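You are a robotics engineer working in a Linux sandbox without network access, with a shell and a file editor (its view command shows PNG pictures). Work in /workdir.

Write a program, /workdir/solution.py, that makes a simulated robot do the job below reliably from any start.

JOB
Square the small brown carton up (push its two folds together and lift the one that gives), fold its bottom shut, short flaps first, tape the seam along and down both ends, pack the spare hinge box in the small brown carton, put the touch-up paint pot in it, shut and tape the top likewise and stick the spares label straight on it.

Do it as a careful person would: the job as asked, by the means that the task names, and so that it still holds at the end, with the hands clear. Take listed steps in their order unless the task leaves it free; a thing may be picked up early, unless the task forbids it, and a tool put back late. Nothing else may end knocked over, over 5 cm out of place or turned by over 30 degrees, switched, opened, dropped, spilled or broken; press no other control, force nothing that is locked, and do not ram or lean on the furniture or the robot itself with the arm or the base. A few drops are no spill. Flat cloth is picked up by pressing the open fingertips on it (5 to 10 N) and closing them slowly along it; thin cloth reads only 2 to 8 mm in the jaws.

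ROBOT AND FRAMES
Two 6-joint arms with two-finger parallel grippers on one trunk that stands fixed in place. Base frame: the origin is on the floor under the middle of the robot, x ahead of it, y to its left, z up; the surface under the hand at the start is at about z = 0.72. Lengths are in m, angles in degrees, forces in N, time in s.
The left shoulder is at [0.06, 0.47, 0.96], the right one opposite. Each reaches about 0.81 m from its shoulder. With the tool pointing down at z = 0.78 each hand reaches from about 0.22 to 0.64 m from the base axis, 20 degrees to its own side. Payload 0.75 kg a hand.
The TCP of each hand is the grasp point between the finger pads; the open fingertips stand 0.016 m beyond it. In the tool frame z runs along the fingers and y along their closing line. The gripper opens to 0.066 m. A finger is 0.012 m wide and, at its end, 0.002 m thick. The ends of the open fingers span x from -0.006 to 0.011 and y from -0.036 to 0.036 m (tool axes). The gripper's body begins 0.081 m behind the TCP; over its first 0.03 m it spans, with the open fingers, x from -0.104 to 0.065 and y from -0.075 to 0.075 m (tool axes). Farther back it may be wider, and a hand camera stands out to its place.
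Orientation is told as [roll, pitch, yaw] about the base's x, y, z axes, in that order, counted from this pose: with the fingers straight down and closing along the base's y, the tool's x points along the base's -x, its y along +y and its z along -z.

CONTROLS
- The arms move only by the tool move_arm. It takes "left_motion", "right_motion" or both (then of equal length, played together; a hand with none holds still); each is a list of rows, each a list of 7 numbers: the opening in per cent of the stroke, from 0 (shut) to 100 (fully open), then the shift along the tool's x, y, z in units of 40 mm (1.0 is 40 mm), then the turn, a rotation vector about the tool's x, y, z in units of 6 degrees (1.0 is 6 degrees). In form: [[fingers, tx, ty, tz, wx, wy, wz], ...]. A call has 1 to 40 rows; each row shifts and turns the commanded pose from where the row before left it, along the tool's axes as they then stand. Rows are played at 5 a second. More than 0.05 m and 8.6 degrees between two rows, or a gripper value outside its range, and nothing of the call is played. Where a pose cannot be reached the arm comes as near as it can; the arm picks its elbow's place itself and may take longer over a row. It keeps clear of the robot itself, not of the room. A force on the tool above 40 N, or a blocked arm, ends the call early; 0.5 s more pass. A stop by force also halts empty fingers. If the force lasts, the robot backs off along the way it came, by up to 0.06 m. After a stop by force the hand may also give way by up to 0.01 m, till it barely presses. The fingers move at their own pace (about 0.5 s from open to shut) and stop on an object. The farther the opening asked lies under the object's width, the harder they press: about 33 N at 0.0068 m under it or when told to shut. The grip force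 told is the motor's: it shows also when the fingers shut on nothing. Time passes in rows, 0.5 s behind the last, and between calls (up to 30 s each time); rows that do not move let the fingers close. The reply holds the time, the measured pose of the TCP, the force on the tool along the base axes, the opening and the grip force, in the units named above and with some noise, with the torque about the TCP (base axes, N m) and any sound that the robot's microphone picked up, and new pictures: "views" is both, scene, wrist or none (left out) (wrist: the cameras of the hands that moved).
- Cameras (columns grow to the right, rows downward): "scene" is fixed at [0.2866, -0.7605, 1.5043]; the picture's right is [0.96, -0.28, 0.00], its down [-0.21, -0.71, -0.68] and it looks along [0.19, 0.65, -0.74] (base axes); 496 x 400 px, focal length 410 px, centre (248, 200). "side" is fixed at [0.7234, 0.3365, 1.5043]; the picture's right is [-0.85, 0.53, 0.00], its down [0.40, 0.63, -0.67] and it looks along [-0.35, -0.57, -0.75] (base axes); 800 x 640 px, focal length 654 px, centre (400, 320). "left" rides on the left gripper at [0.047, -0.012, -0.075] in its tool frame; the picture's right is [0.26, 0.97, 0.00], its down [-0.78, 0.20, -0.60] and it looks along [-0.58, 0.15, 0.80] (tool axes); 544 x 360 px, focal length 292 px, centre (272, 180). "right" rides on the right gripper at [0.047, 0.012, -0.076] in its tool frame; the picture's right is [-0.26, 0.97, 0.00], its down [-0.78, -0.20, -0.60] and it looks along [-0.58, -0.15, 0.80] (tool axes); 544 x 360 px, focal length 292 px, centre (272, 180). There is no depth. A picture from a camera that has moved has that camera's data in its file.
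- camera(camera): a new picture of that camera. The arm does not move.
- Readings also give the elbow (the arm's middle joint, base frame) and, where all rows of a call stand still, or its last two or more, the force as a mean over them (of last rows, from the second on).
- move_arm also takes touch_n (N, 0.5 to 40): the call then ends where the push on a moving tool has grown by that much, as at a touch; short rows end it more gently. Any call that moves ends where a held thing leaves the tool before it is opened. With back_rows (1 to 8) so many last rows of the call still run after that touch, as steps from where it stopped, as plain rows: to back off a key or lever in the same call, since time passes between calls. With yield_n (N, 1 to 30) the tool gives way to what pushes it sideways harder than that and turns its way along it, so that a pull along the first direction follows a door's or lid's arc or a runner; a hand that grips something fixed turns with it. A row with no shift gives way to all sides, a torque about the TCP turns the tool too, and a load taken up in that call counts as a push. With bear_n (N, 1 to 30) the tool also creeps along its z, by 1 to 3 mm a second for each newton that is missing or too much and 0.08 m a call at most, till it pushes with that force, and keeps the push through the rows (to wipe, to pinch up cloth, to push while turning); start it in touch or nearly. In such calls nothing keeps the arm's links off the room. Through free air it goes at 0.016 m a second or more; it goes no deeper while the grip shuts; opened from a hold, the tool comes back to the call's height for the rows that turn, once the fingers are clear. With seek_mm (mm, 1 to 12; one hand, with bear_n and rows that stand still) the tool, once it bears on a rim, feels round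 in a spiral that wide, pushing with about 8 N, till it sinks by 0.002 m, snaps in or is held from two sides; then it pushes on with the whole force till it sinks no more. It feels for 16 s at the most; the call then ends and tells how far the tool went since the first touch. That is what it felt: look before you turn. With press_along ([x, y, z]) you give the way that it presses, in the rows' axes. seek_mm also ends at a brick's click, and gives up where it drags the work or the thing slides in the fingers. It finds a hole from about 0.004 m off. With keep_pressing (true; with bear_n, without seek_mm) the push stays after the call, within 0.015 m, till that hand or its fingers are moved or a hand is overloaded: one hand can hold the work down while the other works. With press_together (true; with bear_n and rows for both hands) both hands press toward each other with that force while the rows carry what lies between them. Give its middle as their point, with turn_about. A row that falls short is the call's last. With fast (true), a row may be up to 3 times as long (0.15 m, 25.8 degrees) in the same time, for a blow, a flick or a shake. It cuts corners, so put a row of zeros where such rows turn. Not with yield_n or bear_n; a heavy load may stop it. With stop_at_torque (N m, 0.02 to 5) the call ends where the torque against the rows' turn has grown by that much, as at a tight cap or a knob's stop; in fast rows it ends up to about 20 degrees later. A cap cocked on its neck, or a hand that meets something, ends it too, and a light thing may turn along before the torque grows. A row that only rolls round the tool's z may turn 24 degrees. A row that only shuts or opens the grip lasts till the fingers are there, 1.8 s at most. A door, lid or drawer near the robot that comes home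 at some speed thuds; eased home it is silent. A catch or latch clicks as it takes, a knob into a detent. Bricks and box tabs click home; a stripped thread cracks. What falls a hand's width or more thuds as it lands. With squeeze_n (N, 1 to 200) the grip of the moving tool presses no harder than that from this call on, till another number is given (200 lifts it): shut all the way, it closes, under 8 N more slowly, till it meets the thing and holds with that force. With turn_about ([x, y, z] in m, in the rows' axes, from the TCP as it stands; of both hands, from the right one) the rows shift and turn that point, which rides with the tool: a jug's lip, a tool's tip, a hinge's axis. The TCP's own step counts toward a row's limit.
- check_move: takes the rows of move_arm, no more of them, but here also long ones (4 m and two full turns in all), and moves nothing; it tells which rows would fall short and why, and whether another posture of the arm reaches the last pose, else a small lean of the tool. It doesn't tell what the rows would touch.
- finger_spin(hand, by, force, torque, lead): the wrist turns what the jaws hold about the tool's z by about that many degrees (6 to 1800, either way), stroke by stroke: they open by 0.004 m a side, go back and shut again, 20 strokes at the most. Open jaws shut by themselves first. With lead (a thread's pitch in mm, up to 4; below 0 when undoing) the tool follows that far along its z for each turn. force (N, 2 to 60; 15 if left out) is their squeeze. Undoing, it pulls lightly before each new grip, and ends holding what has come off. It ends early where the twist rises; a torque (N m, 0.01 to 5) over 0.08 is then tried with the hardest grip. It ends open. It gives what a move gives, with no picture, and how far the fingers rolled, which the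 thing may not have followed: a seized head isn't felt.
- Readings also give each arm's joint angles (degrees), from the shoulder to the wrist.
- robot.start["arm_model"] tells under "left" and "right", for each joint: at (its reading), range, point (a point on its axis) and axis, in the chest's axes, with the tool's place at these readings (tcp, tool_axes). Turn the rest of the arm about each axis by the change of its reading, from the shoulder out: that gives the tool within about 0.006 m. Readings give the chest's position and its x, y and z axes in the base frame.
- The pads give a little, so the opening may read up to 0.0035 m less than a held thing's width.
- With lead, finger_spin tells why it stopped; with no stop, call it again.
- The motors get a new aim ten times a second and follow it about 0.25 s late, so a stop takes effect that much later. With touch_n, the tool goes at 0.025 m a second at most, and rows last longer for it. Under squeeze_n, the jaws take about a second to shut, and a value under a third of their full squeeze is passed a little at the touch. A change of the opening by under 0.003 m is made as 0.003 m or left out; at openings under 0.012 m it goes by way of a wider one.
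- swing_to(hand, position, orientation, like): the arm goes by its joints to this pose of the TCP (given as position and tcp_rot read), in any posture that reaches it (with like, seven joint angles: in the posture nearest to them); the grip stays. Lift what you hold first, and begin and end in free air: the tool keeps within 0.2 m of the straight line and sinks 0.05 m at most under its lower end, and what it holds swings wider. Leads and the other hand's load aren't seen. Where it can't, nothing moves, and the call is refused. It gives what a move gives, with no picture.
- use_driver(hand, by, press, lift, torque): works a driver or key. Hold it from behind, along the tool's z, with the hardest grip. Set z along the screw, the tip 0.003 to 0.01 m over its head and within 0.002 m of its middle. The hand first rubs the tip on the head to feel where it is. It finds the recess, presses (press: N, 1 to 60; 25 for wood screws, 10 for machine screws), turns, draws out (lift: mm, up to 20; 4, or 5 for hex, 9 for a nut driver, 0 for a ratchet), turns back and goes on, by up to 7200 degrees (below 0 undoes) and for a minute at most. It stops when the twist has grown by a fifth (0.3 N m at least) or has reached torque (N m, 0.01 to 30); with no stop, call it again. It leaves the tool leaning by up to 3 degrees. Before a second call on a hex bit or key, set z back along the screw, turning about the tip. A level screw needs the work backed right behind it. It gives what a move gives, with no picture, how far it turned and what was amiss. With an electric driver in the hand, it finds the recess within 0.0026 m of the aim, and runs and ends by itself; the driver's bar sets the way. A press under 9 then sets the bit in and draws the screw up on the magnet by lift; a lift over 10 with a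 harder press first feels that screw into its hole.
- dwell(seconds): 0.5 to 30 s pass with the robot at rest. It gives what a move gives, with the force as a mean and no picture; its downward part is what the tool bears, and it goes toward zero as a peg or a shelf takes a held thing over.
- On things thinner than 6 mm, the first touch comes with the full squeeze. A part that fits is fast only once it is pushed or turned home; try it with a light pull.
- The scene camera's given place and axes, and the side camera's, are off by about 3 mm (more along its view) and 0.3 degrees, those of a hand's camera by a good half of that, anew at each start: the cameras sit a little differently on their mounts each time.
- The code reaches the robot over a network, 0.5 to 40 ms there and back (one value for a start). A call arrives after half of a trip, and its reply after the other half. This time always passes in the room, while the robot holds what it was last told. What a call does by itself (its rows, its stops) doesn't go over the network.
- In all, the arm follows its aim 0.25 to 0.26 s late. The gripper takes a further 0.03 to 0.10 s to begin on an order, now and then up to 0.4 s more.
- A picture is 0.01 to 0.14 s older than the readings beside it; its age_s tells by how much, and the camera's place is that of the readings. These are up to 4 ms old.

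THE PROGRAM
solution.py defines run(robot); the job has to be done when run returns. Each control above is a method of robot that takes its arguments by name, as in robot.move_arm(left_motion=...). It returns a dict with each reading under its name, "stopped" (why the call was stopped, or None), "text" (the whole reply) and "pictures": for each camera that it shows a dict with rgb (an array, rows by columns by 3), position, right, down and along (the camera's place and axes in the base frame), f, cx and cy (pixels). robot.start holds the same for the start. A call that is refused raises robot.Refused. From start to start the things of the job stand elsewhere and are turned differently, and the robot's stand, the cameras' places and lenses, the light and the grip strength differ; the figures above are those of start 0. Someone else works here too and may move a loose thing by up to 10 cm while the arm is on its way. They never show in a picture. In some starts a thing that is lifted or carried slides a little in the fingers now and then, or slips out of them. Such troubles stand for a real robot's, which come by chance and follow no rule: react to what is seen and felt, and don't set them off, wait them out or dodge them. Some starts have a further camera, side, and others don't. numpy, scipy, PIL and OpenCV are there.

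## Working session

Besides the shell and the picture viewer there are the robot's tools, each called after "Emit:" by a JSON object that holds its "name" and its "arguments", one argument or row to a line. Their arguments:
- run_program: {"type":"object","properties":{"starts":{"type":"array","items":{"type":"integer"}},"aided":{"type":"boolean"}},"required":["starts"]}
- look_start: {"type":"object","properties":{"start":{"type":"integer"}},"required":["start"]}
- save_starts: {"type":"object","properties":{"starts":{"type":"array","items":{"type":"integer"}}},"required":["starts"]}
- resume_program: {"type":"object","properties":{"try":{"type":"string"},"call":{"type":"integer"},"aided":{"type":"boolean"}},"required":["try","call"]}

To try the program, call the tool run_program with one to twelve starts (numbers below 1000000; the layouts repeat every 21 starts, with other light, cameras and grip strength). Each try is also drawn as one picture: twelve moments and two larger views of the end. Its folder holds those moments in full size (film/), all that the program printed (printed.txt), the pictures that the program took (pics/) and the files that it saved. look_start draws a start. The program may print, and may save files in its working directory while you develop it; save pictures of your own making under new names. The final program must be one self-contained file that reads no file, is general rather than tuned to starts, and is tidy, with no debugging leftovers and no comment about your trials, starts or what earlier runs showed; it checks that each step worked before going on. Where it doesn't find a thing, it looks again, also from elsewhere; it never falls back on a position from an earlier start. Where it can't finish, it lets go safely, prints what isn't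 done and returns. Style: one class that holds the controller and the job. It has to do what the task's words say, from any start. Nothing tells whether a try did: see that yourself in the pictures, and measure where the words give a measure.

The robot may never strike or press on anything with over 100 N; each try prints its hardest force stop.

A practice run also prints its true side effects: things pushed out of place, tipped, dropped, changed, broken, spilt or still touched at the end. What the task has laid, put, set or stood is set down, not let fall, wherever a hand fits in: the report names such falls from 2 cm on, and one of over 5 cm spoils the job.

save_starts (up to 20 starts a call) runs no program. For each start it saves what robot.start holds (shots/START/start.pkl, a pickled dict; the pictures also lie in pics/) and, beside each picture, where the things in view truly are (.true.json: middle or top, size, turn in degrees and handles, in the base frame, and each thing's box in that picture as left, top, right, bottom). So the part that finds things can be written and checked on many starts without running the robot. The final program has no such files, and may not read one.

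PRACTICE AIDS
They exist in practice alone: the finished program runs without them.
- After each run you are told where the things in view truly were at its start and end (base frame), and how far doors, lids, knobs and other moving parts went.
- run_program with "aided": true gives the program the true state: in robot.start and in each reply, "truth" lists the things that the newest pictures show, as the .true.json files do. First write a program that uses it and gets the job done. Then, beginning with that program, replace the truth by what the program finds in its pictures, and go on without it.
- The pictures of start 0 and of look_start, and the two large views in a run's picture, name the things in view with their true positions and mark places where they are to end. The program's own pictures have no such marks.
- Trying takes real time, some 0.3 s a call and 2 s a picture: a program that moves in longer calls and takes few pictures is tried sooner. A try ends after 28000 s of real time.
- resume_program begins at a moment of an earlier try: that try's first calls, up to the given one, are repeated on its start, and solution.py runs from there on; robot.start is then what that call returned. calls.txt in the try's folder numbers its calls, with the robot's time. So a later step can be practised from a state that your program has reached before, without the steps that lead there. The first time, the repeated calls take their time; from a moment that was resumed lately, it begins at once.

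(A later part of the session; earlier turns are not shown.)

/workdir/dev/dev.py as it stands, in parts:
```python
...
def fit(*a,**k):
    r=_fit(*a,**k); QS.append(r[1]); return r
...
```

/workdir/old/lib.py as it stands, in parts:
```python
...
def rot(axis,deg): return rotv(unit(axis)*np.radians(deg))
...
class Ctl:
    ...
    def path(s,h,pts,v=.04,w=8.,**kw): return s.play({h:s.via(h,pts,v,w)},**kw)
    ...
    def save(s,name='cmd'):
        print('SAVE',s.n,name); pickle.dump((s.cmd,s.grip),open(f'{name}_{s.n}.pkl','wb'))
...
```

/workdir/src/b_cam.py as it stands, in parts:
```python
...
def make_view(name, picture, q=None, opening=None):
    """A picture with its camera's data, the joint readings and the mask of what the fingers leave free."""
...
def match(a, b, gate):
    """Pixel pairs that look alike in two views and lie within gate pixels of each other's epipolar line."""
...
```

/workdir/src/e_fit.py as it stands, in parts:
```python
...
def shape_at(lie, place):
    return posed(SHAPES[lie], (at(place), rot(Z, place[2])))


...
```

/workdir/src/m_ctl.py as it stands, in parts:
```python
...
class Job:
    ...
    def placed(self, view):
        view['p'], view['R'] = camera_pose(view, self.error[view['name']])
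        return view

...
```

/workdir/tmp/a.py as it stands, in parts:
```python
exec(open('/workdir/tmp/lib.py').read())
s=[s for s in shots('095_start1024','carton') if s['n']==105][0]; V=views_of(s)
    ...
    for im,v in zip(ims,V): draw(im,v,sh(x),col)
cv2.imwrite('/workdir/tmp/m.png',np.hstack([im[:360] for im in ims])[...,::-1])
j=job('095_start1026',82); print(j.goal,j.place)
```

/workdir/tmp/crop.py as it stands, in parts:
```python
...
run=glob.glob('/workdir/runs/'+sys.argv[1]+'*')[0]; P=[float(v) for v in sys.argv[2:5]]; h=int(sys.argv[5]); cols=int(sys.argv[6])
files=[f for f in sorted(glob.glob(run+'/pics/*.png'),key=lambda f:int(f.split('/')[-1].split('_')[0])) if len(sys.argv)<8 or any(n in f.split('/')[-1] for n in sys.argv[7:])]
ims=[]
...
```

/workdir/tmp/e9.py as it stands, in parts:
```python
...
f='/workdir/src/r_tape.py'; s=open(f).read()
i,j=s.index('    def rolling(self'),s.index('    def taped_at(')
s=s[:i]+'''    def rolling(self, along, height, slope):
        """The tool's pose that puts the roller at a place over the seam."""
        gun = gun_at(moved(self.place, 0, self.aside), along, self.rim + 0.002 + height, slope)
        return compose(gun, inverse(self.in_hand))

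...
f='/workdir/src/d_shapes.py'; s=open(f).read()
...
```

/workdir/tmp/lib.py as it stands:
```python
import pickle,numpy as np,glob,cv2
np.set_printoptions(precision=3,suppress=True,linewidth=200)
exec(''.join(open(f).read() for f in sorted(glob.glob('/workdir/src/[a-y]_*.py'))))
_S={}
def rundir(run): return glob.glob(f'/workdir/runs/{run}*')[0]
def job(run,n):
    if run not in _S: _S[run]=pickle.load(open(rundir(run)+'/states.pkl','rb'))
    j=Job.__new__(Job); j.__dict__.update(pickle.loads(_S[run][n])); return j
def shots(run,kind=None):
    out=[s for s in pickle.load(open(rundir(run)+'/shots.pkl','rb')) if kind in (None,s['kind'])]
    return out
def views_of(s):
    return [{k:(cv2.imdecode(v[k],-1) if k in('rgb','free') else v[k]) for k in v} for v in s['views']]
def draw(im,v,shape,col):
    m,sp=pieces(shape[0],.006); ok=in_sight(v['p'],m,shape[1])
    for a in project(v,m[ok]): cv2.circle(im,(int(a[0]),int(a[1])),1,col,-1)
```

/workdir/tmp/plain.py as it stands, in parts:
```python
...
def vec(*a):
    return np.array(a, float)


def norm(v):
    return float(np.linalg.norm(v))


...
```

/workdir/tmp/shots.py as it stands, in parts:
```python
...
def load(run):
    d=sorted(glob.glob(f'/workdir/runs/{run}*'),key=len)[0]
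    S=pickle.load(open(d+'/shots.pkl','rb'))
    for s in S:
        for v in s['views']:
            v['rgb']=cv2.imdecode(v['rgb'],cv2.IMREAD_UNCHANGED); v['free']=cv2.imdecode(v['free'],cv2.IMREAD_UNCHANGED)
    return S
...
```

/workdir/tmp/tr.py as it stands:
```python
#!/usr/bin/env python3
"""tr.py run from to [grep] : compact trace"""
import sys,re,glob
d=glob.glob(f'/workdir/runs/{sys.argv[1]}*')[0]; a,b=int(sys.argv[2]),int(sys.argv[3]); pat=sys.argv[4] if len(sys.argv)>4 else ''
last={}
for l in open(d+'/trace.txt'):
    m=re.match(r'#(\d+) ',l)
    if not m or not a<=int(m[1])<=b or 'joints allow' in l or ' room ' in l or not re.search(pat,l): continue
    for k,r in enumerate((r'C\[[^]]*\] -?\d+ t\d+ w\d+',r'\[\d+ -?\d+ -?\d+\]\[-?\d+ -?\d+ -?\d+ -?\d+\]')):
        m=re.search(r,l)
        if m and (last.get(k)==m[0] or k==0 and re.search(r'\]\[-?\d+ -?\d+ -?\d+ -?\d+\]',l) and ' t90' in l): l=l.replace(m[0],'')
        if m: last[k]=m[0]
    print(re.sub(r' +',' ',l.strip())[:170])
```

```bash
cd /workdir && cat src/b_cam.py | head -80; ls runs/095_start1024 runs/095_start1024/pics | head -30; grep -n "still " runs/095*/trace.txt; sed -n 1,12p runs/095_start1024/calls.txt; cat runs/095_start1024/pics/*right.json | head -30
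```

```text
# ----------------------------------------------------------------- cameras

# The corners of a finger and its mount in the tool's axes, y counted from its pad.
FINGER = np.array([(x, y, z) for xs, ys, z in (((-0.006, 0.008), (0, 0.004), 0.018),
                                               ((-0.025, 0.024), (0.003, 0.028), -0.045),
                                               ((-0.02, 0.015), (0.003, 0.05), -0.07)) for x in xs for y in ys])


def project(view, points):
    """Pixel coordinates (pixel centres at whole numbers) of base-frame points."""
    d = (np.asarray(points, float) - view['p']) @ view['R']
    return d[..., :2] / np.maximum(d[..., 2:], 1e-3) * view['f'] + view['c']


def rays(view, pixels):
    d = (np.asarray(pixels, float) - view['c']) / view['f']
    return np.concatenate([d, np.ones_like(d[..., :1])], -1) @ view['R'].T


def make_view(name, picture, q=None, opening=None):
    """A picture with its camera's data, the joint readings and the mask of what the fingers leave free."""
    rgb = np.ascontiguousarray(picture['rgb'])
    view = dict(name=name, rgb=rgb, q=q, f=picture['f'], c=vec(picture['cx'], picture['cy']) - 0.5,
                p0=np.array(picture['position'], float), R0=frame(picture['along'], x=picture['right']),
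                free=np.ones(rgb.shape[:2], np.uint8))
    if name in HANDS:
        view['p'], view['R'] = CAMERA_MOUNT[name]
        for side in (1, -1):
            corners = (FINGER + Y * opening / 2) * vec(1, side, 1)
            cv2.fillConvexPoly(view['free'], cv2.convexHull(np.int32(project(view, corners))), 0)
    view['p'], view['R'] = view['p0'], view['R0']
    return view


def camera_pose(view, error):
    """A camera's true pose, given its mounting error and, for a hand's camera, the arm's errors."""
    p, R = view['p0'], view['R0']
    if view['q'] is not None:
        p, R = corrected(view['name'], view['q'], error[6:], p, R)
    return p + R @ error[:3] * 1e-3, R @ rotvec(np.radians(error[3:6]))


def features(view):
    if 'features' not in view:
        grey = cv2.cvtColor(view['rgb'], cv2.COLOR_RGB2GRAY)
        grey = cv2.createCLAHE(2.0, (4, 4)).apply(cv2.GaussianBlur(grey, (0, 0), 0.6))
        sift = cv2.SIFT_create(1500, contrastThreshold=0.02, enable_precise_upscale=True)
        points, descriptors = sift.detectAndCompute(grey, view['free'])
        if descriptors is None:
            points, descriptors = [], np.zeros((0, 128), np.float32)
        view['features'] = (np.array([k.pt for k in points]).reshape(-1, 2),
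                            np.sqrt(descriptors / (descriptors.sum(1, keepdims=True) + 1e-6)))
    return view['features']


def epipolar_error(a, b, da, db):
    """How far, in pixels, rays da from view a and db from view b miss each other."""
    base = b['p'] - a['p']
    na, nb = np.cross(base, da), np.cross(base, db)
    spread = (np.sum((na @ b['R'][:, :2]) ** 2, -1) / b['f'] ** 2
              + np.sum((nb @ a['R'][:, :2]) ** 2, -1) / a['f'] ** 2)
    return np.sum(na * db, -1) / np.sqrt(spread + 1e-18)


def match(a, b, gate):
    """Pixel pairs that look alike in two views and lie within gate pixels of each other's epipolar line."""
    (pa, fa), (pb, fb) = features(a), features(b)
    if min(len(pa), len(pb)) < 3:
        return pa[:0], pb[:0]
    distance = np.sqrt(np.maximum(2 - 2 * fa @ fb.T, 0))
    best = distance.argmin(1)
    two = np.partition(distance, 1, axis=1)[:, :2]
    keep = (distance.argmin(0)[best] == np.arange(len(pa))) & (two[:, 0] < 0.85 * two[:, 1]) & (two[:, 0] < 0.5)
    pa, pb = pa[keep], pb[best[keep]]
    keep = np.abs(epipolar_error(a, b, rays(a, pa), rays(b, pb))) < gate
    return pa[keep], pb[keep]
runs/095_start1024:
calls.txt
film
film.png
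pics
printed.txt
shots.pkl
solution.py
states.pkl
trace.txt

runs/095_start1024/pics:
000_left.json
000_left.png
000_right.json
000_right.png
000_scene.json
000_scene.png
000_side.json
000_side.png
002_left.json
002_left.png
003_right.json
003_right.png
006_left.json
006_left.png
007_right.json
007_right.png
009_left.json
009_left.png
runs/095_start1024/trace.txt:206:#239 still gun 0.38 [-4 -4 0]
runs/095_start1024/trace.txt:340:#357 still box 0.23 [-6 -3 -2]
runs/095_start1024/trace.txt:363:#385 still pot 0.19 [-6 -4 0]
runs/095_start1024/trace.txt:378:#403 still pot 0.2 [-6 -4 0]
runs/095_start1024/trace.txt:465:#505 still gun 0.38 [-5 -3 0]
runs/095_start1025/trace.txt:195:#213 still gun 0.4 [3 4 0]
runs/095_start1025/trace.txt:328:#330 still box 0.16 [3 3 1]
runs/095_start1025/trace.txt:343:#348 still box 0.18 [3 2 -1]
runs/095_start1025/trace.txt:367:#377 still pot 0.24 [2 3 0]
runs/095_start1025/trace.txt:453:#476 still gun 0.4 [2 3 0]
runs/095_start1025/trace.txt:539:#549 still gun 0.41 [3 4 0]
runs/095_start1026/trace.txt:212:#250 still gun 0.41 [0 0 0]
runs/095_start1026/trace.txt:346:#369 still box 0.33 [-1 -1 0]
runs/095_start1026/trace.txt:371:#400 still pot 0.25 [-1 -1 0]
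runs/095_start1026/trace.txt:453:#495 still gun 0.39 [0 0 0]
runs/095_start1027/trace.txt:176:#197 still gun 0.39 [1 2 -1]
runs/095_start1027/trace.txt:308:#313 still box 0.26 [1 2 0]
runs/095_start1027/trace.txt:330:#341 still pot 0.26 [0 2 0]
runs/095_start1027/trace.txt:405:#430 still gun 0.4 [1 1 -1]
runs/095_start1028/trace.txt:179:#200 still gun 0.39 [3 1 0]
runs/095_start1028/trace.txt:312:#319 still box 0.26 [2 1 0]
runs/095_start1028/trace.txt:337:#350 still pot 0.22 [1 1 0]
runs/095_start1028/trace.txt:352:#368 still pot 0.23 [2 1 0]
runs/095_start1028/trace.txt:430:#459 still gun 0.4 [2 -1 0]
runs/095_start2016/trace.txt:179:#200 still gun 0.39 [3 0 -1]
runs/095_start2016/trace.txt:312:#318 still box 0.29 [2 1 0]
runs/095_start2016/trace.txt:336:#348 still pot 0.23 [3 -1 0]
runs/095_start2016/trace.txt:418:#444 still gun 0.4 [3 1 0]
runs/095_start2017/trace.txt:181:#201 still gun 0.39 [3 2 -1]
runs/095_start2017/trace.txt:312:#315 still box 0.26 [3 1 2]
runs/095_start2017/trace.txt:337:#346 still pot 0.22 [2 3 0]
runs/095_start2017/trace.txt:352:#364 still pot 0.2 [3 3 0]
runs/095_start2017/trace.txt:437:#462 still gun 0.41 [5 3 0]
runs/095_start2018/trace.txt:167:#186 still gun 0.4 [3 2 0]
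runs/095_start2018/trace.txt:299:#306 still box 0.37 [2 1 1]
runs/095_start2018/trace.txt:326:#339 still pot 0.34 [2 0 0]
runs/095_start2018/trace.txt:411:#439 still gun 0.42 [3 3 0]
1 3.0 s move_arm
2 3.0 s camera
3 3.0 s camera
4 5.4 s move_arm
5 5.4 s camera
6 5.5 s camera
7 9.2 s move_arm
8 9.3 s camera
9 9.3 s camera
10 11.7 s move_arm
11 11.7 s camera
12 11.7 s camera
{"position": [0.2959, -0.3409, 1.0785], "right": [0.2529, 0.9674, -0.0079], "down": [0.7837, -0.2, 0.588], "along": [0.5673, -0.1549, -0.8089], "f": 291.5, "cx": 272.0, "cy": 180.0, "age_s": 0.03}{"position": [0.2701, -0.2161, 1.1379], "right": [0.8439, 0.4338, 0.3157], "down": [0.2229, -0.8187, 0.5292], "along": [0.488, -0.3762, -0.7877], "f": 291.5, "cx": 272.0, "cy": 180.0, "age_s": 0.032}{"position": [0.2491, -0.246, 1.0326], "right": [0.6329, 0.48, 0.6075], "down": [0.4439, -0.8678, 0.2233], "along": [0.6344, 0.1283, -0.7623], "f": 291.5, "cx": 272.0, "cy": 180.0, "age_s": 0.043}{"position": [0.5076, -0.5458, 1.1605], "right": [0.994, -0.094, 0.0554], "down": [-0.0369, -0.7676, -0.6398], "along": [0.1026, 0.634, -0.7665], "f": 291.5, "cx": 272.0, "cy": 180.0, "age_s": 0.014}{"position": [0.2648, -0.5382, 1.1563], "right": [0.7995, -0.1347, 0.5854], "down": [0.1022, -0.9299, -0.3535], "along": [0.5919, 0.3424, -0.7296], "f": 291.5, "cx": 272.0, "cy": 180.0, "age_s": 0.038}{"position": [0.4823, -0.2417, 1.0413], "right": [-0.699, 0.7147, -0.0245], "down": [0.6628, 0.6602, 0.3533], "along": [0.2687, 0.2307, -0.9352], "f": 291.5, "cx": 272.0, "cy": 180.0, "age_s": 0.038}{"position": [0.2997, -0.3305, 1.1297], "right": [-0.8183, -0.2094, -0.5353], "down": [-0.0903, 0.9666, -0.2399], "along": [0.5676, -0.148, -0.8099], "f": 291.5, "cx": 272.0, "cy": 180.0, "age_s": 0.017}{"position": [0.2651, -0.5789,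 1.1421], "right": [-0.8147, 0.4074, -0.4127], "down": [0.0738, 0.7787, 0.623], "along": [0.5751, 0.4771, -0.6646], "f": 291.5, "cx": 272.0, "cy": 180.0, "age_s": 0.044}{"position": [0.3164, -0.465, 1.0742], "right": [0.1666, 0.9861, -0.0009], "down": [0.8055, -0.1356, 0.5769], "along": [0.5687, -0.0968, -0.8168], "f": 291.5, "cx": 272.0, "cy": 180.0, "age_s": 0.014}{"position": [0.2461, -0.4019, 1.072], "right": [-0.9526, 0.2968, -0.0663], "down": [0.1883, 0.7469, 0.6378], "along": [0.2388, 0.5951, -0.7674], "f": 291.5, "cx": 272.0, "cy": 180.0, "age_s": 0.044}{"position": [0.2495, -0.3895, 1.0981], "right": [-0.9507, 0.3036, -0.0622], "down": [0.197, 0.7469, 0.635], "along": [0.2393, 0.5915, -0.7699], "f": 291.5, "cx": 272.0, "cy": 180.0, "age_s": 0.018}{"position": [0.2536, -0.4209, 1.1697], "right": [-0.9509, 0.3033, -0.0616], "down": [0.1972, 0.7471, 0.6349], "along": [0.2387, 0.5915, -0.7702], "f": 291.5, "cx": 272.0, "cy": 180.0, "age_s": 0.02}{"position": [0.2333, -0.3463, 1.1663], "right": [-0.9517, 0.301, -0.0602], "down": [0.1948, 0.7437, 0.6395], "along": [0.2372, 0.5969, -0.7664], "f": 291.5, "cx": 272.0, "cy": 180.0, "age_s": 0.028}{"position": [0.2407, -0.3982, 1.0813], "right": [-0.95, 0.3034, -0.073], "down": [0.1869, 0.7408, 0.6452], "along": [0.2499, 0.5993, -0.7605], "f": 291.5, "cx": 272.0, "cy": 180.0, "age_s": 0.031}{"position": [0.2995, -0.0004, 1.1399], "right": [0.7861, 0.4491, 0.4247], "down": [0.4988, -0.8666, -0.0069], "along": [0.365, 0.2172, -0.9053], "f": 291.5, "cx": 272.0, "cy": 180.0, "age_s": 0.037}{"position": [0.4386, -0.1406, 1.1003], "right": [-0.8911, -0.3485, -0.2908], "down": [-0.449, 0.771, 0.4517], "along": [0.0668, 0.533, -0.8435], "f": 291.5, "cx": 272.0, "cy": 180.0, "age_s": 0.026}{"position": [0.2986, -0.2975, 1.1407], "right":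 [-0.5041, 0.8636, 0.0072], "down": [0.784, 0.4541, 0.4232], "along": [0.3623, 0.219, -0.906], "f": 291.5, "cx": 272.0, "cy": 180.0, "age_s": 0.041}{"position": [0.4426, -0.441, 1.1021], "right": [-0.7715, 0.5638, 0.2945], "down": [0.6326, 0.6312, 0.4488], "along": [0.0672, 0.5326, -0.8437], "f": 291.5, "cx": 272.0, "cy": 180.0, "age_s": 0.016}{"position": [0.2999, -0.602, 1.1404], "right": [-0.0838, 0.9763, 0.1992], "down": [0.9275, 0.0033, 0.3738], "along": [0.3644, 0.2161, -0.9059], "f": 291.5, "cx": 272.0, "cy": 180.0, "age_s": 0.044}{"position": [0.4412, -0.7416, 1.0994], "right": [-0.9004, 0.3982, 0.1753], "down": [0.4298, 0.7512, 0.5008], "along": [0.0677, 0.5263, -0.8476], "f": 291.5, "cx": 272.0, "cy": 180.0, "age_s": 0.045}{"position": [0.2602, -0.3314, 1.226], "right": [-0.9525, 0.2992, -0.0563], "down": [0.1987, 0.7511, 0.6295], "along": [0.2307, 0.5885, -0.7749], "f": 291.5, "cx": 272.0, "cy": 180.0, "age_s": 0.037}{"position": [0.2381, -0.3434, 1.2256], "right": [-0.9532, 0.2973, -0.0547], "down": [0.1981, 0.7508, 0.6302], "along": [0.2284, 0.5898, -0.7745], "f": 291.5, "cx": 272.0, "cy": 180.0, "age_s": 0.038}{"position": [0.2373, -0.3478, 1.2266], "right": [-0.9543, 0.2924, -0.0613], "down": [0.1877, 0.7466, 0.6382], "along": [0.2323, 0.5975, -0.7675], "f": 291.5, "cx": 272.0, "cy": 180.0, "age_s": 0.023}{"position": [0.2562, -0.3351, 1.1756], "right": [-0.95, 0.3075, -0.054], "down": [0.2046, 0.7438, 0.6364], "along": [0.2358, 0.5934, -0.7695], "f": 291.5, "cx": 272.0, "cy": 180.0, "age_s": 0.02}{"position": [0.4831, -0.3106, 1.1317], "right": [-0.9272, -0.3557, 0.1172], "down": [-0.1929, 0.722, 0.6643], "along": [-0.3209, 0.5935, -0.7382], "f": 291.5, "cx": 272.0, "cy": 180.0, "age_s": 0.02}{"position": [0.3903, -0.5826, 1.0487], "right": [0.2351, 0.9691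, 0.0744], "down": [0.9207, -0.2466, 0.3025], "along": [0.3114, -0.0025, -0.9502], "f": 291.5, "cx": 272.0, "cy": 180.0, "age_s": 0.031}{"position": [0.4704, -0.743, 1.0204], "right": [-0.7645, 0.5785, 0.2844], "down": [0.6417, 0.6415, 0.4202], "along": [0.0608, 0.5038, -0.8617], "f": 291.5, "cx": 272.0, "cy": 180.0, "age_s": 0.043}{"position": [0.3927, -0.6191, 0.8982], "right": [-0.4075, -0.8942, -0.1852], "down": [-0.9112, 0.4116, 0.0178], "along": [0.0603, 0.176, -0.9825], "f": 291.5, "cx": 272.0, "cy": 180.0, "age_s": 0.037}{"position": [0.3923, -0.619, 0.8273], "right": [-0.3939, -0.9003, -0.1853], "down": [-0.9171, 0.3982, 0.0151], "along": [0.0602, 0.1759, -0.9826], "f": 291.5, "cx": 272.0, "cy": 180.0, "age_s": 0.029}{"position": [0.4324, -0.6568, 1.0387], "right": [0.0884, -0.987, -0.1344], "down": [-0.986, -0.1058, 0.1288], "along": [-0.1414, 0.1212, -0.9825], "f": 291.5, "cx": 272.0, "cy": 180.0, "age_s": 0.013}{"position": [0.4324, -0.6568, 1.0387], "right": [0.0888, -0.987, -0.1341], "down": [-0.9859, -0.1062, 0.1292], "along": [-0.1418, 0.1207, -0.9825], "f": 291.5, "cx": 272.0, "cy": 180.0, "age_s": 0.02}{"position": [0.493, -0.2173, 1.1594], "right": [-0.7853, 0.5886, 0.1918], "down": [0.2739, 0.0527, 0.9603], "along": [0.5552, 0.8067, -0.2026], "f": 291.5, "cx": 272.0, "cy": 180.0, "age_s": 0.024}{"position": [0.493, -0.2173, 1.1594], "right": [-0.7853, 0.5886, 0.1918], "down": [0.274, 0.0526, 0.9603], "along": [0.5552, 0.8067, -0.2025], "f": 291.5, "cx": 272.0, "cy": 180.0, "age_s": 0.041}{"position": [0.2526, -0.3395, 1.1751], "right": [-0.951, 0.3039, -0.0562], "down": [0.2008, 0.7459, 0.635], "along": [0.2349, 0.5927, -0.7705], "f": 291.5, "cx": 272.0, "cy": 180.0, "age_s": 0.021}{"position": [0.5751, -0.2774, 1.1346], "right": [0.2058, -0.7388, -0.6417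], "down": [-0.8312, -0.4781, 0.2839], "along": [-0.5165, 0.4749, -0.7125], "f": 291.5, "cx": 272.0, "cy": 180.0, "age_s": 0.029}{"position": [0.2545, -0.3462, 1.1762], "right": [-0.9522, 0.3002, -0.0564], "down": [0.1971, 0.7445, 0.638], "along": [0.2336, 0.5963, -0.768], "f": 291.5, "cx": 272.0, "cy": 180.0, "age_s": 0.032}{"position": [0.2444, -0.3231, 1.1753], "right": [-0.9533, 0.2985, -0.0466], "down": [0.2035, 0.7484, 0.6312], "along": [0.2234, 0.5922, -0.7742], "f": 291.5, "cx": 272.0, "cy": 180.0, "age_s": 0.014}{"position": [0.2884, -0.4451, 1.0485], "right": [0.0002, 1.0, 0.0046], "down": [0.9501, -0.0016, 0.3118], "along": [0.3118, 0.0044, -0.9501], "f": 291.5, "cx": 272.0, "cy": 180.0, "age_s": 0.026}{"position": [0.369, -0.6059, 1.0157], "right": [-0.0377, 0.8586, 0.5114], "down": [0.9973, -0.0004, 0.0742], "along": [0.064, 0.5127, -0.8562], "f": 291.5, "cx": 272.0, "cy": 180.0, "age_s": 0.013}{"position": [0.3011, -0.4084, 0.8387], "right": [0.478, 0.862, 0.1684], "down": [0.3385, -0.3577, 0.8703], "along": [0.8105, -0.359, -0.4629], "f": 291.5, "cx": 272.0, "cy": 180.0, "age_s": 0.043}{"position": [0.2575, -0.0632, 1.0761], "right": [-0.0026, 1.0, -0.0073], "down": [0.966, 0.0044, 0.2585], "along": [0.2585, -0.0064, -0.966], "f": 291.5, "cx": 272.0, "cy": 180.0, "age_s": 0.039}{"position": [0.3995, -0.0642, 1.08], "right": [0.8546, 0.5025, -0.1311], "down": [0.4968, -0.8646, -0.0756], "along": [-0.1513, -0.0005, -0.9885], "f": 291.5, "cx": 272.0, "cy": 180.0, "age_s": 0.041}{"position": [0.2481, -0.3247, 1.1757], "right": [-0.953, 0.2983, -0.0527], "down": [0.1991, 0.7479, 0.6333], "along": [0.2283, 0.593, -0.7721], "f": 291.5, "cx": 272.0, "cy": 180.0, "age_s": 0.026}{"position": [0.4412, -0.4579, 1.0495], "right": [0.0042, 1.0, 0.0026], "down": [0.9495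, -0.0049, 0.3139], "along": [0.3139, 0.0012, -0.9495], "f": 291.5, "cx": 272.0, "cy": 180.0, "age_s": 0.035}{"position": [0.523, -0.6168, 1.0197], "right": [-0.8956, 0.4114, 0.1697], "down": [0.4397, 0.7595, 0.4794], "along": [0.0683, 0.504, -0.861], "f": 291.5, "cx": 272.0, "cy": 180.0, "age_s": 0.014}{"position": [0.4706, -0.5161, 0.8486], "right": [-0.4527, 0.8812, 0.1362], "down": [0.4362, 0.0857, 0.8957], "along": [0.7777, 0.4649, -0.4232], "f": 291.5, "cx": 272.0, "cy": 180.0, "age_s": 0.02}{"position": [0.2483, -0.3255, 1.1763], "right": [-0.9516, 0.3017, -0.0585], "down": [0.1979, 0.7469, 0.6348], "along": [0.2352, 0.5925, -0.7705], "f": 291.5, "cx": 272.0, "cy": 180.0, "age_s": 0.02}{"position": [0.4427, -0.4589, 1.0506], "right": [0.0033, 1.0, 0.0006], "down": [0.949, -0.0033, 0.3153], "along": [0.3153, -0.0006, -0.949], "f": 291.5, "cx": 272.0, "cy": 180.0, "age_s": 0.033}{"position": [0.5231, -0.6186, 1.0182], "right": [-0.897, 0.4083, 0.1695], "down": [0.437, 0.7611, 0.4793], "along": [0.0666, 0.504, -0.8611], "f": 291.5, "cx": 272.0, "cy": 180.0, "age_s": 0.045}{"position": [0.4712, -0.5152, 0.8498], "right": [-0.4562, 0.8798, 0.1337], "down": [0.4325, 0.088, 0.8973], "along": [0.7777, 0.4672, -0.4207], "f": 291.5, "cx": 272.0, "cy": 180.0, "age_s": 0.044}{"position": [0.2589, -0.0639, 1.08], "right": [0.0009, 1.0, 0.003], "down": [0.9639, -0.0016, 0.2662], "along": [0.2662, 0.0027, -0.9639], "f": 291.5, "cx": 272.0, "cy": 180.0, "age_s": 0.038}{"position": [0.3988, -0.0634, 1.0774], "right": [0.8553, 0.5006, -0.1331], "down": [0.4947, -0.8657, -0.0768], "along": [-0.1537, -0.0001, -0.9881], "f": 291.5, "cx": 272.0, "cy": 180.0, "age_s": 0.017}{"position": [0.2481, -0.325, 1.1747], "right": [-0.9527, 0.2992, -0.0525], "down": [0.2003, 0.7486, 0.6321], "along":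 [0.2284, 0.5917, -0.7732], "f": 291.5, "cx": 272.0, "cy": 180.0, "age_s": 0.019}{"position": [0.2563, -0.3513, 1.1753], "right": [-0.9538, 0.2952, -0.0559], "down": [0.1955, 0.7511, 0.6305], "along": [0.2282, 0.5905, -0.7742], "f": 291.5, "cx": 272.0, "cy": 180.0, "age_s": 0.018}{"position": [0.2559, -0.3535, 1.1785], "right": [-0.9527, 0.2967, -0.0653], "down": [0.1888, 0.7467, 0.6378], "along": [0.238, 0.5953, -0.7674], "f": 291.5, "cx": 272.0, "cy": 180.0, "age_s": 0.042}{"position": [0.2707, -0.3456, 1.125], "right": [-0.9538, 0.2954, -0.0551], "down": [0.1933, 0.7434, 0.6403], "along": [0.2301, 0.6001, -0.7661], "f": 291.5, "cx": 272.0, "cy": 180.0, "age_s": 0.015}{"position": [0.5021, -0.3232, 1.082], "right": [-0.9483, -0.1987, 0.2474], "down": [-0.0004, 0.7805, 0.6251], "along": [-0.3173, 0.5928, -0.7403], "f": 291.5, "cx": 272.0, "cy": 180.0, "age_s": 0.026}{"position": [0.3923, -0.5844, 1.049], "right": [0.2315, 0.9703, 0.0708], "down": [0.9225, -0.242, 0.3006], "along": [0.3088, -0.0042, -0.9511], "f": 291.5, "cx": 272.0, "cy": 180.0, "age_s": 0.019}{"position": [0.4724, -0.7453, 1.0194], "right": [-0.7622, 0.5809, 0.2856], "down": [0.644, 0.6359, 0.4253], "along": [0.0655, 0.5081, -0.8588], "f": 291.5, "cx": 272.0, "cy": 180.0, "age_s": 0.031}{"position": [0.39, -0.6202, 0.8976], "right": [-0.4046, -0.8952, -0.1873], "down": [-0.9124, 0.409, 0.0163], "along": [0.0619, 0.1775, -0.9821], "f": 291.5, "cx": 272.0, "cy": 180.0, "age_s": 0.012}{"position": [0.3927, -0.6196, 0.828], "right": [-0.3975, -0.8981, -0.1881], "down": [-0.9158, 0.4011, 0.0203], "along": [0.0572, 0.1803, -0.9819], "f": 291.5, "cx": 272.0, "cy": 180.0, "age_s": 0.041}{"position": [0.4308, -0.6591, 1.0405], "right": [0.0779, -0.9901, -0.1166], "down": [-0.9872, -0.0929, 0.1293], "along": [-0.1388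, 0.105, -0.9847], "f": 291.5, "cx": 272.0, "cy": 180.0, "age_s": 0.025}{"position": [0.4308, -0.659, 1.0405], "right": [0.0786, -0.99, -0.1169], "down": [-0.9871, -0.0937, 0.13], "along": [-0.1396, 0.1051, -0.9846], "f": 291.5, "cx": 272.0, "cy": 180.0, "age_s": 0.041}{"position": [0.4838, -0.2543, 1.0763], "right": [-0.6498, 0.7351, 0.1936], "down": [0.2739, -0.0113, 0.9616], "along": [0.7091, 0.6779, -0.194], "f": 291.5, "cx": 272.0, "cy": 180.0, "age_s": 0.041}{"position": [0.4838, -0.2543, 1.0763], "right": [-0.6498, 0.7351, 0.1936], "down": [0.2739, -0.0113, 0.9617], "along": [0.7091, 0.6779, -0.194], "f": 291.5, "cx": 272.0, "cy": 180.0, "age_s": 0.025}{"position": [0.2708, -0.3528, 1.1253], "right": [-0.9519, 0.3017, -0.055], "down": [0.199, 0.7441, 0.6378], "along": [0.2333, 0.5961, -0.7683], "f": 291.5, "cx": 272.0, "cy": 180.0, "age_s": 0.02}{"position": [0.5911, -0.2901, 1.083], "right": [-0.2842, -0.8785, -0.384], "down": [-0.8094, 0.0052, 0.5872], "along": [-0.5139, 0.4777, -0.7125], "f": 291.5, "cx": 272.0, "cy": 180.0, "age_s": 0.027}{"position": [0.5204, -0.1768, 1.0722], "right": [-0.8757, -0.2772, -0.3952], "down": [-0.4827, 0.4881, 0.7271], "along": [-0.0086, 0.8276, -0.5613], "f": 291.5, "cx": 272.0, "cy": 180.0, "age_s": 0.018}{"position": [0.5993, -0.1758, 1.1283], "right": [0.9051, -0.099, -0.4136], "down": [-0.3732, -0.6512, -0.6608], "along": [-0.2039, 0.7524, -0.6263], "f": 291.5, "cx": 272.0, "cy": 180.0, "age_s": 0.022}{"position": [0.2692, -0.3502, 1.1241], "right": [-0.9533, 0.2972, -0.0543], "down": [0.1982, 0.7509, 0.6301], "along": [0.2281, 0.5898, -0.7747], "f": 291.5, "cx": 272.0, "cy": 180.0, "age_s": 0.031}{"position": [0.4981, -0.3299, 1.081], "right": [-0.948, -0.1992, 0.2483], "down": [0.0004, 0.7793, 0.6268], "along": [-0.3183, 0.5942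, -0.7386], "f": 291.5, "cx": 272.0, "cy": 180.0, "age_s": 0.018}{"position": [0.2681, -0.3502, 1.1254], "right": [-0.9517, 0.3023, -0.054], "down": [0.2013, 0.7473, 0.6332], "along": [0.2318, 0.5917, -0.7721], "f": 291.5, "cx": 272.0, "cy": 180.0, "age_s": 0.027}
```

```bash
cd /workdir && cat > tmp/st.py <<'EOF'
exec(open('tmp/lib.py').read())
import json,re,sys,os
from PIL import Image
ims=[]
for run in sorted(glob.glob('runs/095_*')):
    name=os.path.basename(run)
    calls=[l.split() for l in open(run+'/calls.txt')]
    cams=[int(c[0]) for c in calls if c[-1]=='camera']
    files=[f for f in sorted(glob.glob(run+'/pics/*.png')) if not os.path.basename(f).startswith('000')]
    assert len(cams)==len(files),(len(cams),len(files))
    for l in open(run+'/trace.txt'):
        m=re.match(r'#(\d+) still (box|pot) (\S+)',l)
        if not m: continue
        n=int(m[1]); f=files[cams.index(n)]; j=job(name,n)
        pic=json.load(open(f[:-3]+'json')); pic['rgb']=np.array(Image.open(f).convert('RGB'))
        v=j.placed(make_view('right',pic,j.goal['right'],.066))
        place=j.things[m[2]]
        def q(p): return fit([v],lambda x:shape_at(j.lie[m[2]],x),p,(.008,.008,0),(.004,.004,2))[1]
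        neg=[q(place+vec(*(rot(Z,a)@X*d)[:2],0)) for d in (.02,.035,.06) for a in range(0,360,45)]
        print(name,m[2],m[3],round(q(place),2),'neg',np.round(np.reshape(neg,(3,8)).max(1),2))
        im=pic['rgb'].copy(); draw(im,v,shape_at(j.lie[m[2]],place),(0,255,0)); ims.append(im)
ims=ims[:9]
Image.fromarray(np.vstack([np.hstack(ims[k:k+3]) for k in (0,3,6)])).resize((1224,810)).save('tmp/m.png')
EOF
python3 tmp/st.py
```

```text
095_start1024 box 0.23 0.22 neg [0.16 0.16 0.17]
095_start1024 pot 0.19 0.19 neg [0.19 0.07 0.06]
095_start1024 pot 0.2 0.19 neg [0.2  0.08 0.06]
095_start1025 box 0.16 0.16 neg [0.24 0.17 0.16]
095_start1025 box 0.18 0.18 neg [0.24 0.18 0.19]
095_start1025 pot 0.24 0.25 neg [0.24 0.05 0.11]
095_start1026 box 0.33 0.29 neg [0.23 0.14 0.15]
095_start1026 pot 0.25 0.24 neg [0.26 0.07 0.08]
095_start1027 box 0.26 0.23 neg [0.25 0.15 0.15]
095_start1027 pot 0.26 0.26 neg [0.26 0.06 0.12]
095_start1028 box 0.26 0.27 neg [0.2  0.16 0.16]
095_start1028 pot 0.22 0.21 neg [0.22 0.05 0.08]
095_start1028 pot 0.23 0.24 neg [0.24 0.05 0.1 ]
095_start2016 box 0.29 0.28 neg [0.18 0.12 0.14]
095_start2016 pot 0.23 0.23 neg [0.24 0.09 0.07]
095_start2017 box 0.26 0.27 neg [0.19 0.12 0.15]
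095_start2017 pot 0.22 0.22 neg [0.23 0.05 0.06]
095_start2017 pot 0.2 0.2 neg [0.07 0.07 0.07]
095_start2018 box 0.37 0.37 neg [0.37 0.18 0.16]
095_start2018 pot 0.34 0.34 neg [0.34 0.06 0.06]
```

View /workdir/tmp/m.png

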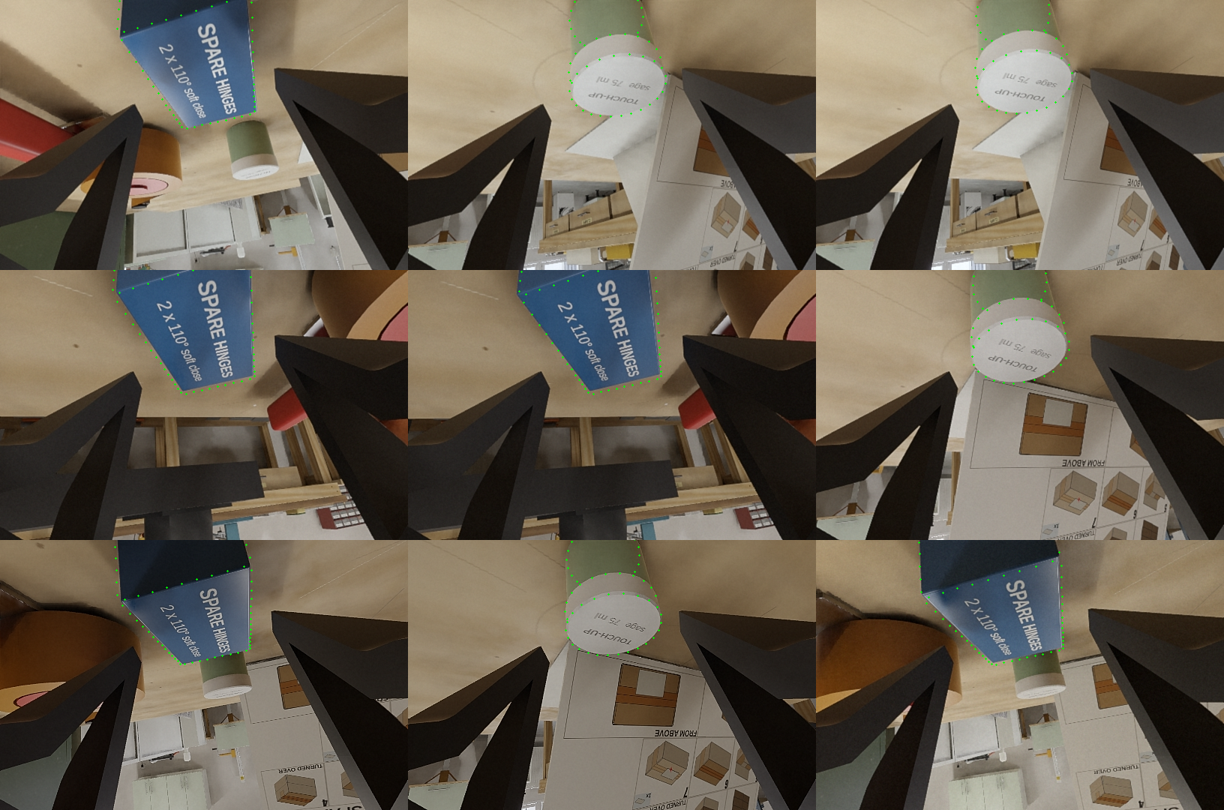

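```bash
cd /workdir && sed -i 's/def q(p): return .*/def q(p): return fit([v],lambda x:posed(shape_at(j.lie[m[2]],x[:3]),(Z*x[3],np.eye(3))),(*p,0),(.008,.008,0,.004),(.004,.004,2,.004))[1]/' tmp/st.py && time python3 tmp/st.py
```

```text
095_start1024 box 0.23 0.49 neg [0.26 0.27 0.21]
095_start1024 pot 0.19 0.3 neg [0.3  0.09 0.07]
095_start1024 pot 0.2 0.31 neg [0.31 0.08 0.07]
095_start1025 box 0.16 0.44 neg [0.32 0.29 0.18]
095_start1025 box 0.18 0.45 neg [0.43 0.3  0.17]
095_start1025 pot 0.24 0.33 neg [0.34 0.07 0.12]
095_start1026 box 0.33 0.48 neg [0.41 0.17 0.17]
095_start1026 pot 0.25 0.32 neg [0.33 0.08 0.12]
095_start1027 box 0.26 0.45 neg [0.34 0.17 0.16]
095_start1027 pot 0.26 0.34 neg [0.36 0.09 0.11]
095_start1028 box 0.26 0.44 neg [0.28 0.21 0.21]
095_start1028 pot 0.22 0.35 neg [0.35 0.08 0.09]
095_start1028 pot 0.23 0.34 neg [0.34 0.08 0.12]
095_start2016 box 0.29 0.39 neg [0.37 0.22 0.18]
095_start2016 pot 0.23 0.35 neg [0.35 0.1  0.08]
095_start2017 box 0.26 0.42 neg [0.26 0.22 0.19]
095_start2017 pot 0.22 0.34 neg [0.35 0.08 0.08]
095_start2017 pot 0.2 0.33 neg [0.36 0.08 0.11]
095_start2018 box 0.37 0.45 neg [0.44 0.19 0.18]
095_start2018 pot 0.34 0.34 neg [0.34 0.08 0.07]
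real	0m25.137s
user	0m24.861s
sys	0m0.213s
```

```bash
cd /workdir && python3 - <<'EOF'
s=open('tmp/st.py').read()
s=s.replace("(.004,.004,2,.004))[1]","(.004,.004,2,.004))")
s=s.replace("neg=[q(place+vec(*(rot(Z,a)@X*d)[:2],0)) for","def ok(p):\n            x,k=q(p); return k*(norm(x[:2]-p[:2])<.013)\n        neg=[ok(place+vec(*(rot(Z,a)@X*d)[:2],0)) for")
s=s.replace("round(q(place),2),","round(q(place)[1],2),np.round((q(place)[0]-(*place,0))*(1000,1000,1,1000)),")
open('tmp/st.py','w').write(s)
EOF
python3 tmp/st.py
```

```text
095_start1024 box 0.23 0.49 [ 3. -1.  2. -3.] neg [0.26 0.2  0.14]
095_start1024 pot 0.19 0.3 [ 1.  1. -0. -2.] neg [0.   0.06 0.07]
095_start1024 pot 0.2 0.31 [ 1.  1.  0. -3.] neg [0.   0.08 0.07]
095_start1025 box 0.16 0.44 [-2. -1. -1. -4.] neg [0.32 0.2  0.18]
095_start1025 box 0.18 0.45 [-2.  1.  2. -4.] neg [0.22 0.19 0.1 ]
095_start1025 pot 0.24 0.33 [ 1. -1.  1. -2.] neg [0.1  0.07 0.12]
095_start1026 box 0.33 0.48 [ 3. -1.  0. -2.] neg [0.3  0.16 0.17]
095_start1026 pot 0.25 0.32 [ 0.  1. -1. -2.] neg [0.11 0.08 0.12]
095_start1027 box 0.26 0.45 [ 1. -1. -0. -2.] neg [0.21 0.17 0.16]
095_start1027 pot 0.26 0.34 [ 1. -0. -0. -2.] neg [0.11 0.09 0.11]
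095_start1028 box 0.26 0.44 [ 1. -1.  0. -4.] neg [0.23 0.21 0.15]
095_start1028 pot 0.22 0.35 [ 1.  0. -0. -2.] neg [0.1  0.07 0.06]
095_start1028 pot 0.23 0.34 [-1.  0. -1. -2.] neg [0.12 0.07 0.12]
095_start2016 box 0.29 0.39 [ 1.  1. -2. -2.] neg [0.28 0.13 0.16]
095_start2016 pot 0.23 0.35 [-0.  1.  1. -2.] neg [0.12 0.06 0.08]
095_start2017 box 0.26 0.42 [ 2.  0. -1. -3.] neg [0.26 0.15 0.16]
095_start2017 pot 0.22 0.34 [ 1.  0. -2. -3.] neg [0.1  0.08 0.08]
095_start2017 pot 0.2 0.33 [ 0.  0. -2. -3.] neg [0.11 0.08 0.11]
095_start2018 box 0.37 0.45 [ 1.  0. -1. -1.] neg [0.26 0.19 0.18]
095_start2018 pot 0.34 0.34 [-1.  1.  1. -0.] neg [0.09 0.08 0.07]
```

```bash
cd /workdir && sed -i 's/still (box|pot) /still (gun) /; s/^ims=ims\[:9\]/raise SystemExit/' tmp/st.py && python3 tmp/st.py; python3 tmp/tr.py 095_start1025 493 540
```

```text
095_start1024 gun 0.38 0.4 [-1.  0.  0. -1.] neg [0.17 0.17 0.17]
095_start1024 gun 0.38 0.4 [ 0.  0.  0. -2.] neg [0.2  0.17 0.18]
095_start1025 gun 0.4 0.42 [-0. -1.  0. -1.] neg [0.2  0.19 0.18]
095_start1025 gun 0.4 0.37 [ 0. -2.  0.  1.] neg [0.2  0.17 0.18]
095_start1025 gun 0.41 0.41 [ 0. -1.  0. -0.] neg [0.21 0.14 0.19]
095_start1026 gun 0.41 0.41 [ 0.  0.  0. -0.] neg [0.21 0.17 0.11]
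095_start1026 gun 0.39 0.43 [ 0. -0.  1. -2.] neg [0.22 0.18 0.17]
095_start1027 gun 0.39 0.41 [-2.  0.  1. -1.] neg [0.19 0.12 0.17]
095_start1027 gun 0.4 0.42 [-1.  0.  0. -2.] neg [0.2  0.15 0.18]
095_start1028 gun 0.39 0.4 [-1.  1.  1. -3.] neg [0.17 0.18 0.18]
095_start1028 gun 0.4 0.41 [ 0.  0.  1. -1.] neg [0.21 0.17 0.16]
095_start2016 gun 0.39 0.42 [ 0.  1.  1. -1.] neg [0.21 0.17 0.09]
095_start2016 gun 0.4 0.43 [ 0.  0.  0. -1.] neg [0.21 0.13 0.17]
095_start2017 gun 0.39 0.42 [ 1. -1.  1. -1.] neg [0.19 0.2  0.18]
095_start2017 gun 0.41 0.43 [-0.  0.  0. -1.] neg [0.19 0.19 0.18]
095_start2018 gun 0.4 0.43 [-1. -0.  0.  2.] neg [0.2  0.18 0.09]
095_start2018 gun 0.42 0.41 [-1. -1.  0.  1.] neg [0.21 0.19 0.17]
#493 gun in hand [-86 -26 -11] 51.3 true [-86 -28 -11] 50.7 roller err [0 -2 -3]
#494 tape_far_end:1919 R[1 0 8][-13 -4 -6] [387 -90 -33][90 92 90 90] roller[158 3 -34] GAM51 m[156 3 -33] F0.2 Z-1.1/-0 B77
#495 tape_far_end:1920 R[1 1 2][-9 -3 -4] roller[157 3 -39] GAM51 m[154 2 -38] F-0.1 Z0.8/-0 B76
#496 tape_far_end:1920 R[-1 0 -3][-14 -3 -6] roller[154 -3 -43] GAM50 m[152 -2 -42] F-0.1 Z0.2/-0 B75
#497 tape_far_end:1920 R[1 0 -4][15 4 -4] roller[157 0 -45] GAM50 m[154 1 -44] F-0.0 Z0.4/-0 B76
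#498 tape_far_end:1921 L[1 3 -2][-2 4 21] [387 -90 -33][90 92 90 91] roller[155 0 -44] GAM51 m[154 0 -44] F-0.0 Z0.4/-0 B75
#499 tape_far_end:1922 R[1 0 -6][17 6 -5] roller[139 1 -46] GAM51 m[137 1 -45] F0.2 Z-0.3/-0 B76
#500 TEXT tape_far_end:1923 heard: rip
#500 tape_far_end:1923 R[-5 5 -6][17 2 -6] roller[136 -1 -49] GAM51 m[126 -1 -44] F5.2 Z0.7/0 B77
#501 tape_far_end:1924 R[-8 7 -5][10 0 -6] roller[135 -1 -50] GAM50 m[120 0 -42] F5.6 Z2.2/-0 B78
#502 tape_far_end:1925 R[-8 9 -10][6 0 -10] roller[136 -1 -18] GAM50 m[116 -1 -8] F4.7 Z4.3/-0 B79
#503 tape_far_end:1928 R[-9 9 -10][8 -2 -9] roller[138 0 -11] GAM50 m[116 0 -1] F5.0 Z3.5/-0 B80
#504 tape_far_end:1930 R[-5 8 -6][15 6 -2] roller[117 4 17] GAM51 m[112 4 20] F0.4 Z8.8/0 B82
#505 TEXT tape_far_end:1936 heard: snap, rip
#505 tape_far_end:1936 R[-3 2 0][9 3 9] roller[117 -2 11] GAM50 m[114 0 13] F1.6 Z15.9/9 B89
#506 TEXT tape_far_end:1939 heard: rip
#506 tape_far_end:1939 R[3 -7 1][8 3 12] roller[92 -5 11] GAM51 m[90 -5 13] F2.2 Z11.5/11 B88
#507 hold_beside_seam:1945 L[2 0 -3][1 0 -4] roller[92 -5 11] GAM51 m[90 -5 13] F1.9 Z12.3/11 B88
#508 hold_beside_seam:1946 L[1 1 -1][-8 7 2] roller[92 -5 11] GAM51 m[90 -5 13] F1.9 Z12.8/11 B88
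#509 hold_beside_seam:1947 L[1 0 1][2 0 4] roller[92 -5 11] GAM51 m[90 -5 13] F1.9 Z12.7/11 B88
#510 hold_beside_seam:1948 L[2 0 0][2 -3 19] roller[91 -6 11] GAM51 m[89 -5 13] F1.8 Z12.7/11 B88
#511 TEXT tape_along:1958 heard: rip
#511 tape_along:1958 R[2 -3 0][6 3 12] roller[45 0 12] GAM51 m[44 1 13] F1.9 Z10.6/11 B88
#512 TEXT tape_along:1958 heard: rip
#512 tape_along:1958 R[0 -1 0][8 4 12] roller[1 -3 12] GAM50 m[0 1 13] F1.3 Z11.4/11 B88
#513 TEXT tape_along:1958 heard: rip
#513 tape_along:1958 R[-1 0 0][6 4 12] roller[-38 -2 11] GAM50 m[-39 1 13] F0.8 Z12.4/11 B88
#514 TEXT tape_along:1958 heard: rip
#514 tape_along:1958 R[-1 0 0][6 5 12] roller[-79 -1 12] GAM51 m[-80 0 12] F0.9 Z13.3/11 B88
#515 TEXT tape_along:1958 heard: rip
#515 tape_along:1958 R[-1 -1 -1][1 -4 8] roller[-116 -4 11] GAM50 m[-117 -1 12] F0.5 Z14.4/11 B88
#516 tape_along:1958 R[2 -2 -1][0 -6 9] roller[-119 -1 12] GAM51 m[-118 1 12] F1.5 Z12.9/11 B88
#517 tape_near_end:1963 R[-11 3 -4][1 -10 -4] roller[-131 -2 4] GAM50 m[-134 0 5] F-2.0 Z-2.1/2 B40
#518 tape_near_end:1964 R[-8 1 -6][3 -10 -3] roller[-147 -6 -19] GAM50 m[-149 -3 -18] F-1.2 Z-0.6/3 B37
#519 TEXT tape_near_end:1972 heard: rip
#519 tape_near_end:1972 R[0 -1 -1][-3 1 -3] roller[-137 0 -15] GAM50 m[-133 1 -7] F-5.8 Z0.8/0 B37
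#520 TEXT tape_near_end:1974 heard: rip
#520 tape_near_end:1974 R[2 -3 -3][-4 5 -1] roller[-137 -4 -41] GAM50 m[-130 -2 -29] F-5.3 Z2.7/2 B39
#521 TEXT tape_near_end:1979 heard: snap, rip
#521 tape_near_end:1979 R[2 -4 -2][-5 2 1] roller[-137 -4 -61] GAM50 m[-130 -2 -49] F-5.5 Z2.6/2 B39
#522 TEXT tape_near_end:1981 heard: rip
#522 tape_near_end:1981 R[2 -4 -7][-6 17 -9] roller[-137 -5 -64] GAM50 m[-127 -3 -53] F-5.5 Z0.8/0 B47
#523 TEXT tape_near_end:1981 heard: snap
#523 tape_near_end:1981 R[1 -5 -5][-6 15 -7] roller[-138 -4 -62] GAM50 m[-128 -1 -52] F-5.6 Z0.9/0 B52
#524 tape_near_end:1983 R[-1 2 -4][-1 3 -9] roller[-195 7 71] GAM51 m[-183 7 76] F-0.7 Z-0.1/-0 B65
#525 tape_near_end:1985 L[0 -1 -5][0 0 -5] [386 -88 -33][90 92 90 91] roller[-194 7 72] GAM50 m[-184 7 77] F-0.4 Z0.2/-0 B66
#526 put_back:1867 R[2 0 5][1 1 -1] roller[348 -120 116] GAM51 m[342 -118 120] F0.2 Z1.0/-0 B27
#527 put_back:1867 R[3 -2 2][1 -1 0] roller[446 -279 55] GAM51 m[441 -273 58] F0.3 Z4.4/-0 B22
#528 put_back:1868 R[6 0 4][2 -1 2] roller[470 -288 -76] GAM45 m[464 -286 -93] F-1.1 Z5.3/-0 B5
#529 put_back:1871 R[-1 1 -1][-7 3 10]
#530 put_back:1872 R[-1 1 -3][-4 1 5]
#531 put_back:1873 R[0 0 -1][6 -2 -5]
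#532 check_tape:1997 L[2 2 -1][6 -7 1]
#533 check_tape:1997 R[0 -2 1][0 0 -4]
#537 check_tape:1997 L[0 0 -1][1 -1 4]
#538 check_tape:1997 R[1 -1 0][-12 -2 -3]
#540 see check_tape:1997 [388 -86 -32] 88 off [-2 3 1] q [24 24] 0:22/14 2:77/9 err [2 1 0] 88 [90 92 90 91]
#540 tape 0.02 0.97
#540 tape -0.02 0.95
#540 tape 0.05 0.97
#540 tape -0.05 0.94
#540 tape 0.08 0.94
#540 tape -0.08 0.93
#540 tape 0.11 0.94
#540 tape -0.11 0.86
#540 tape 0.1365 0.0
#540 tape -0.1365 0.67
#540 tape 0.1585 0.01
#540 tape -0.1585 0.78
```

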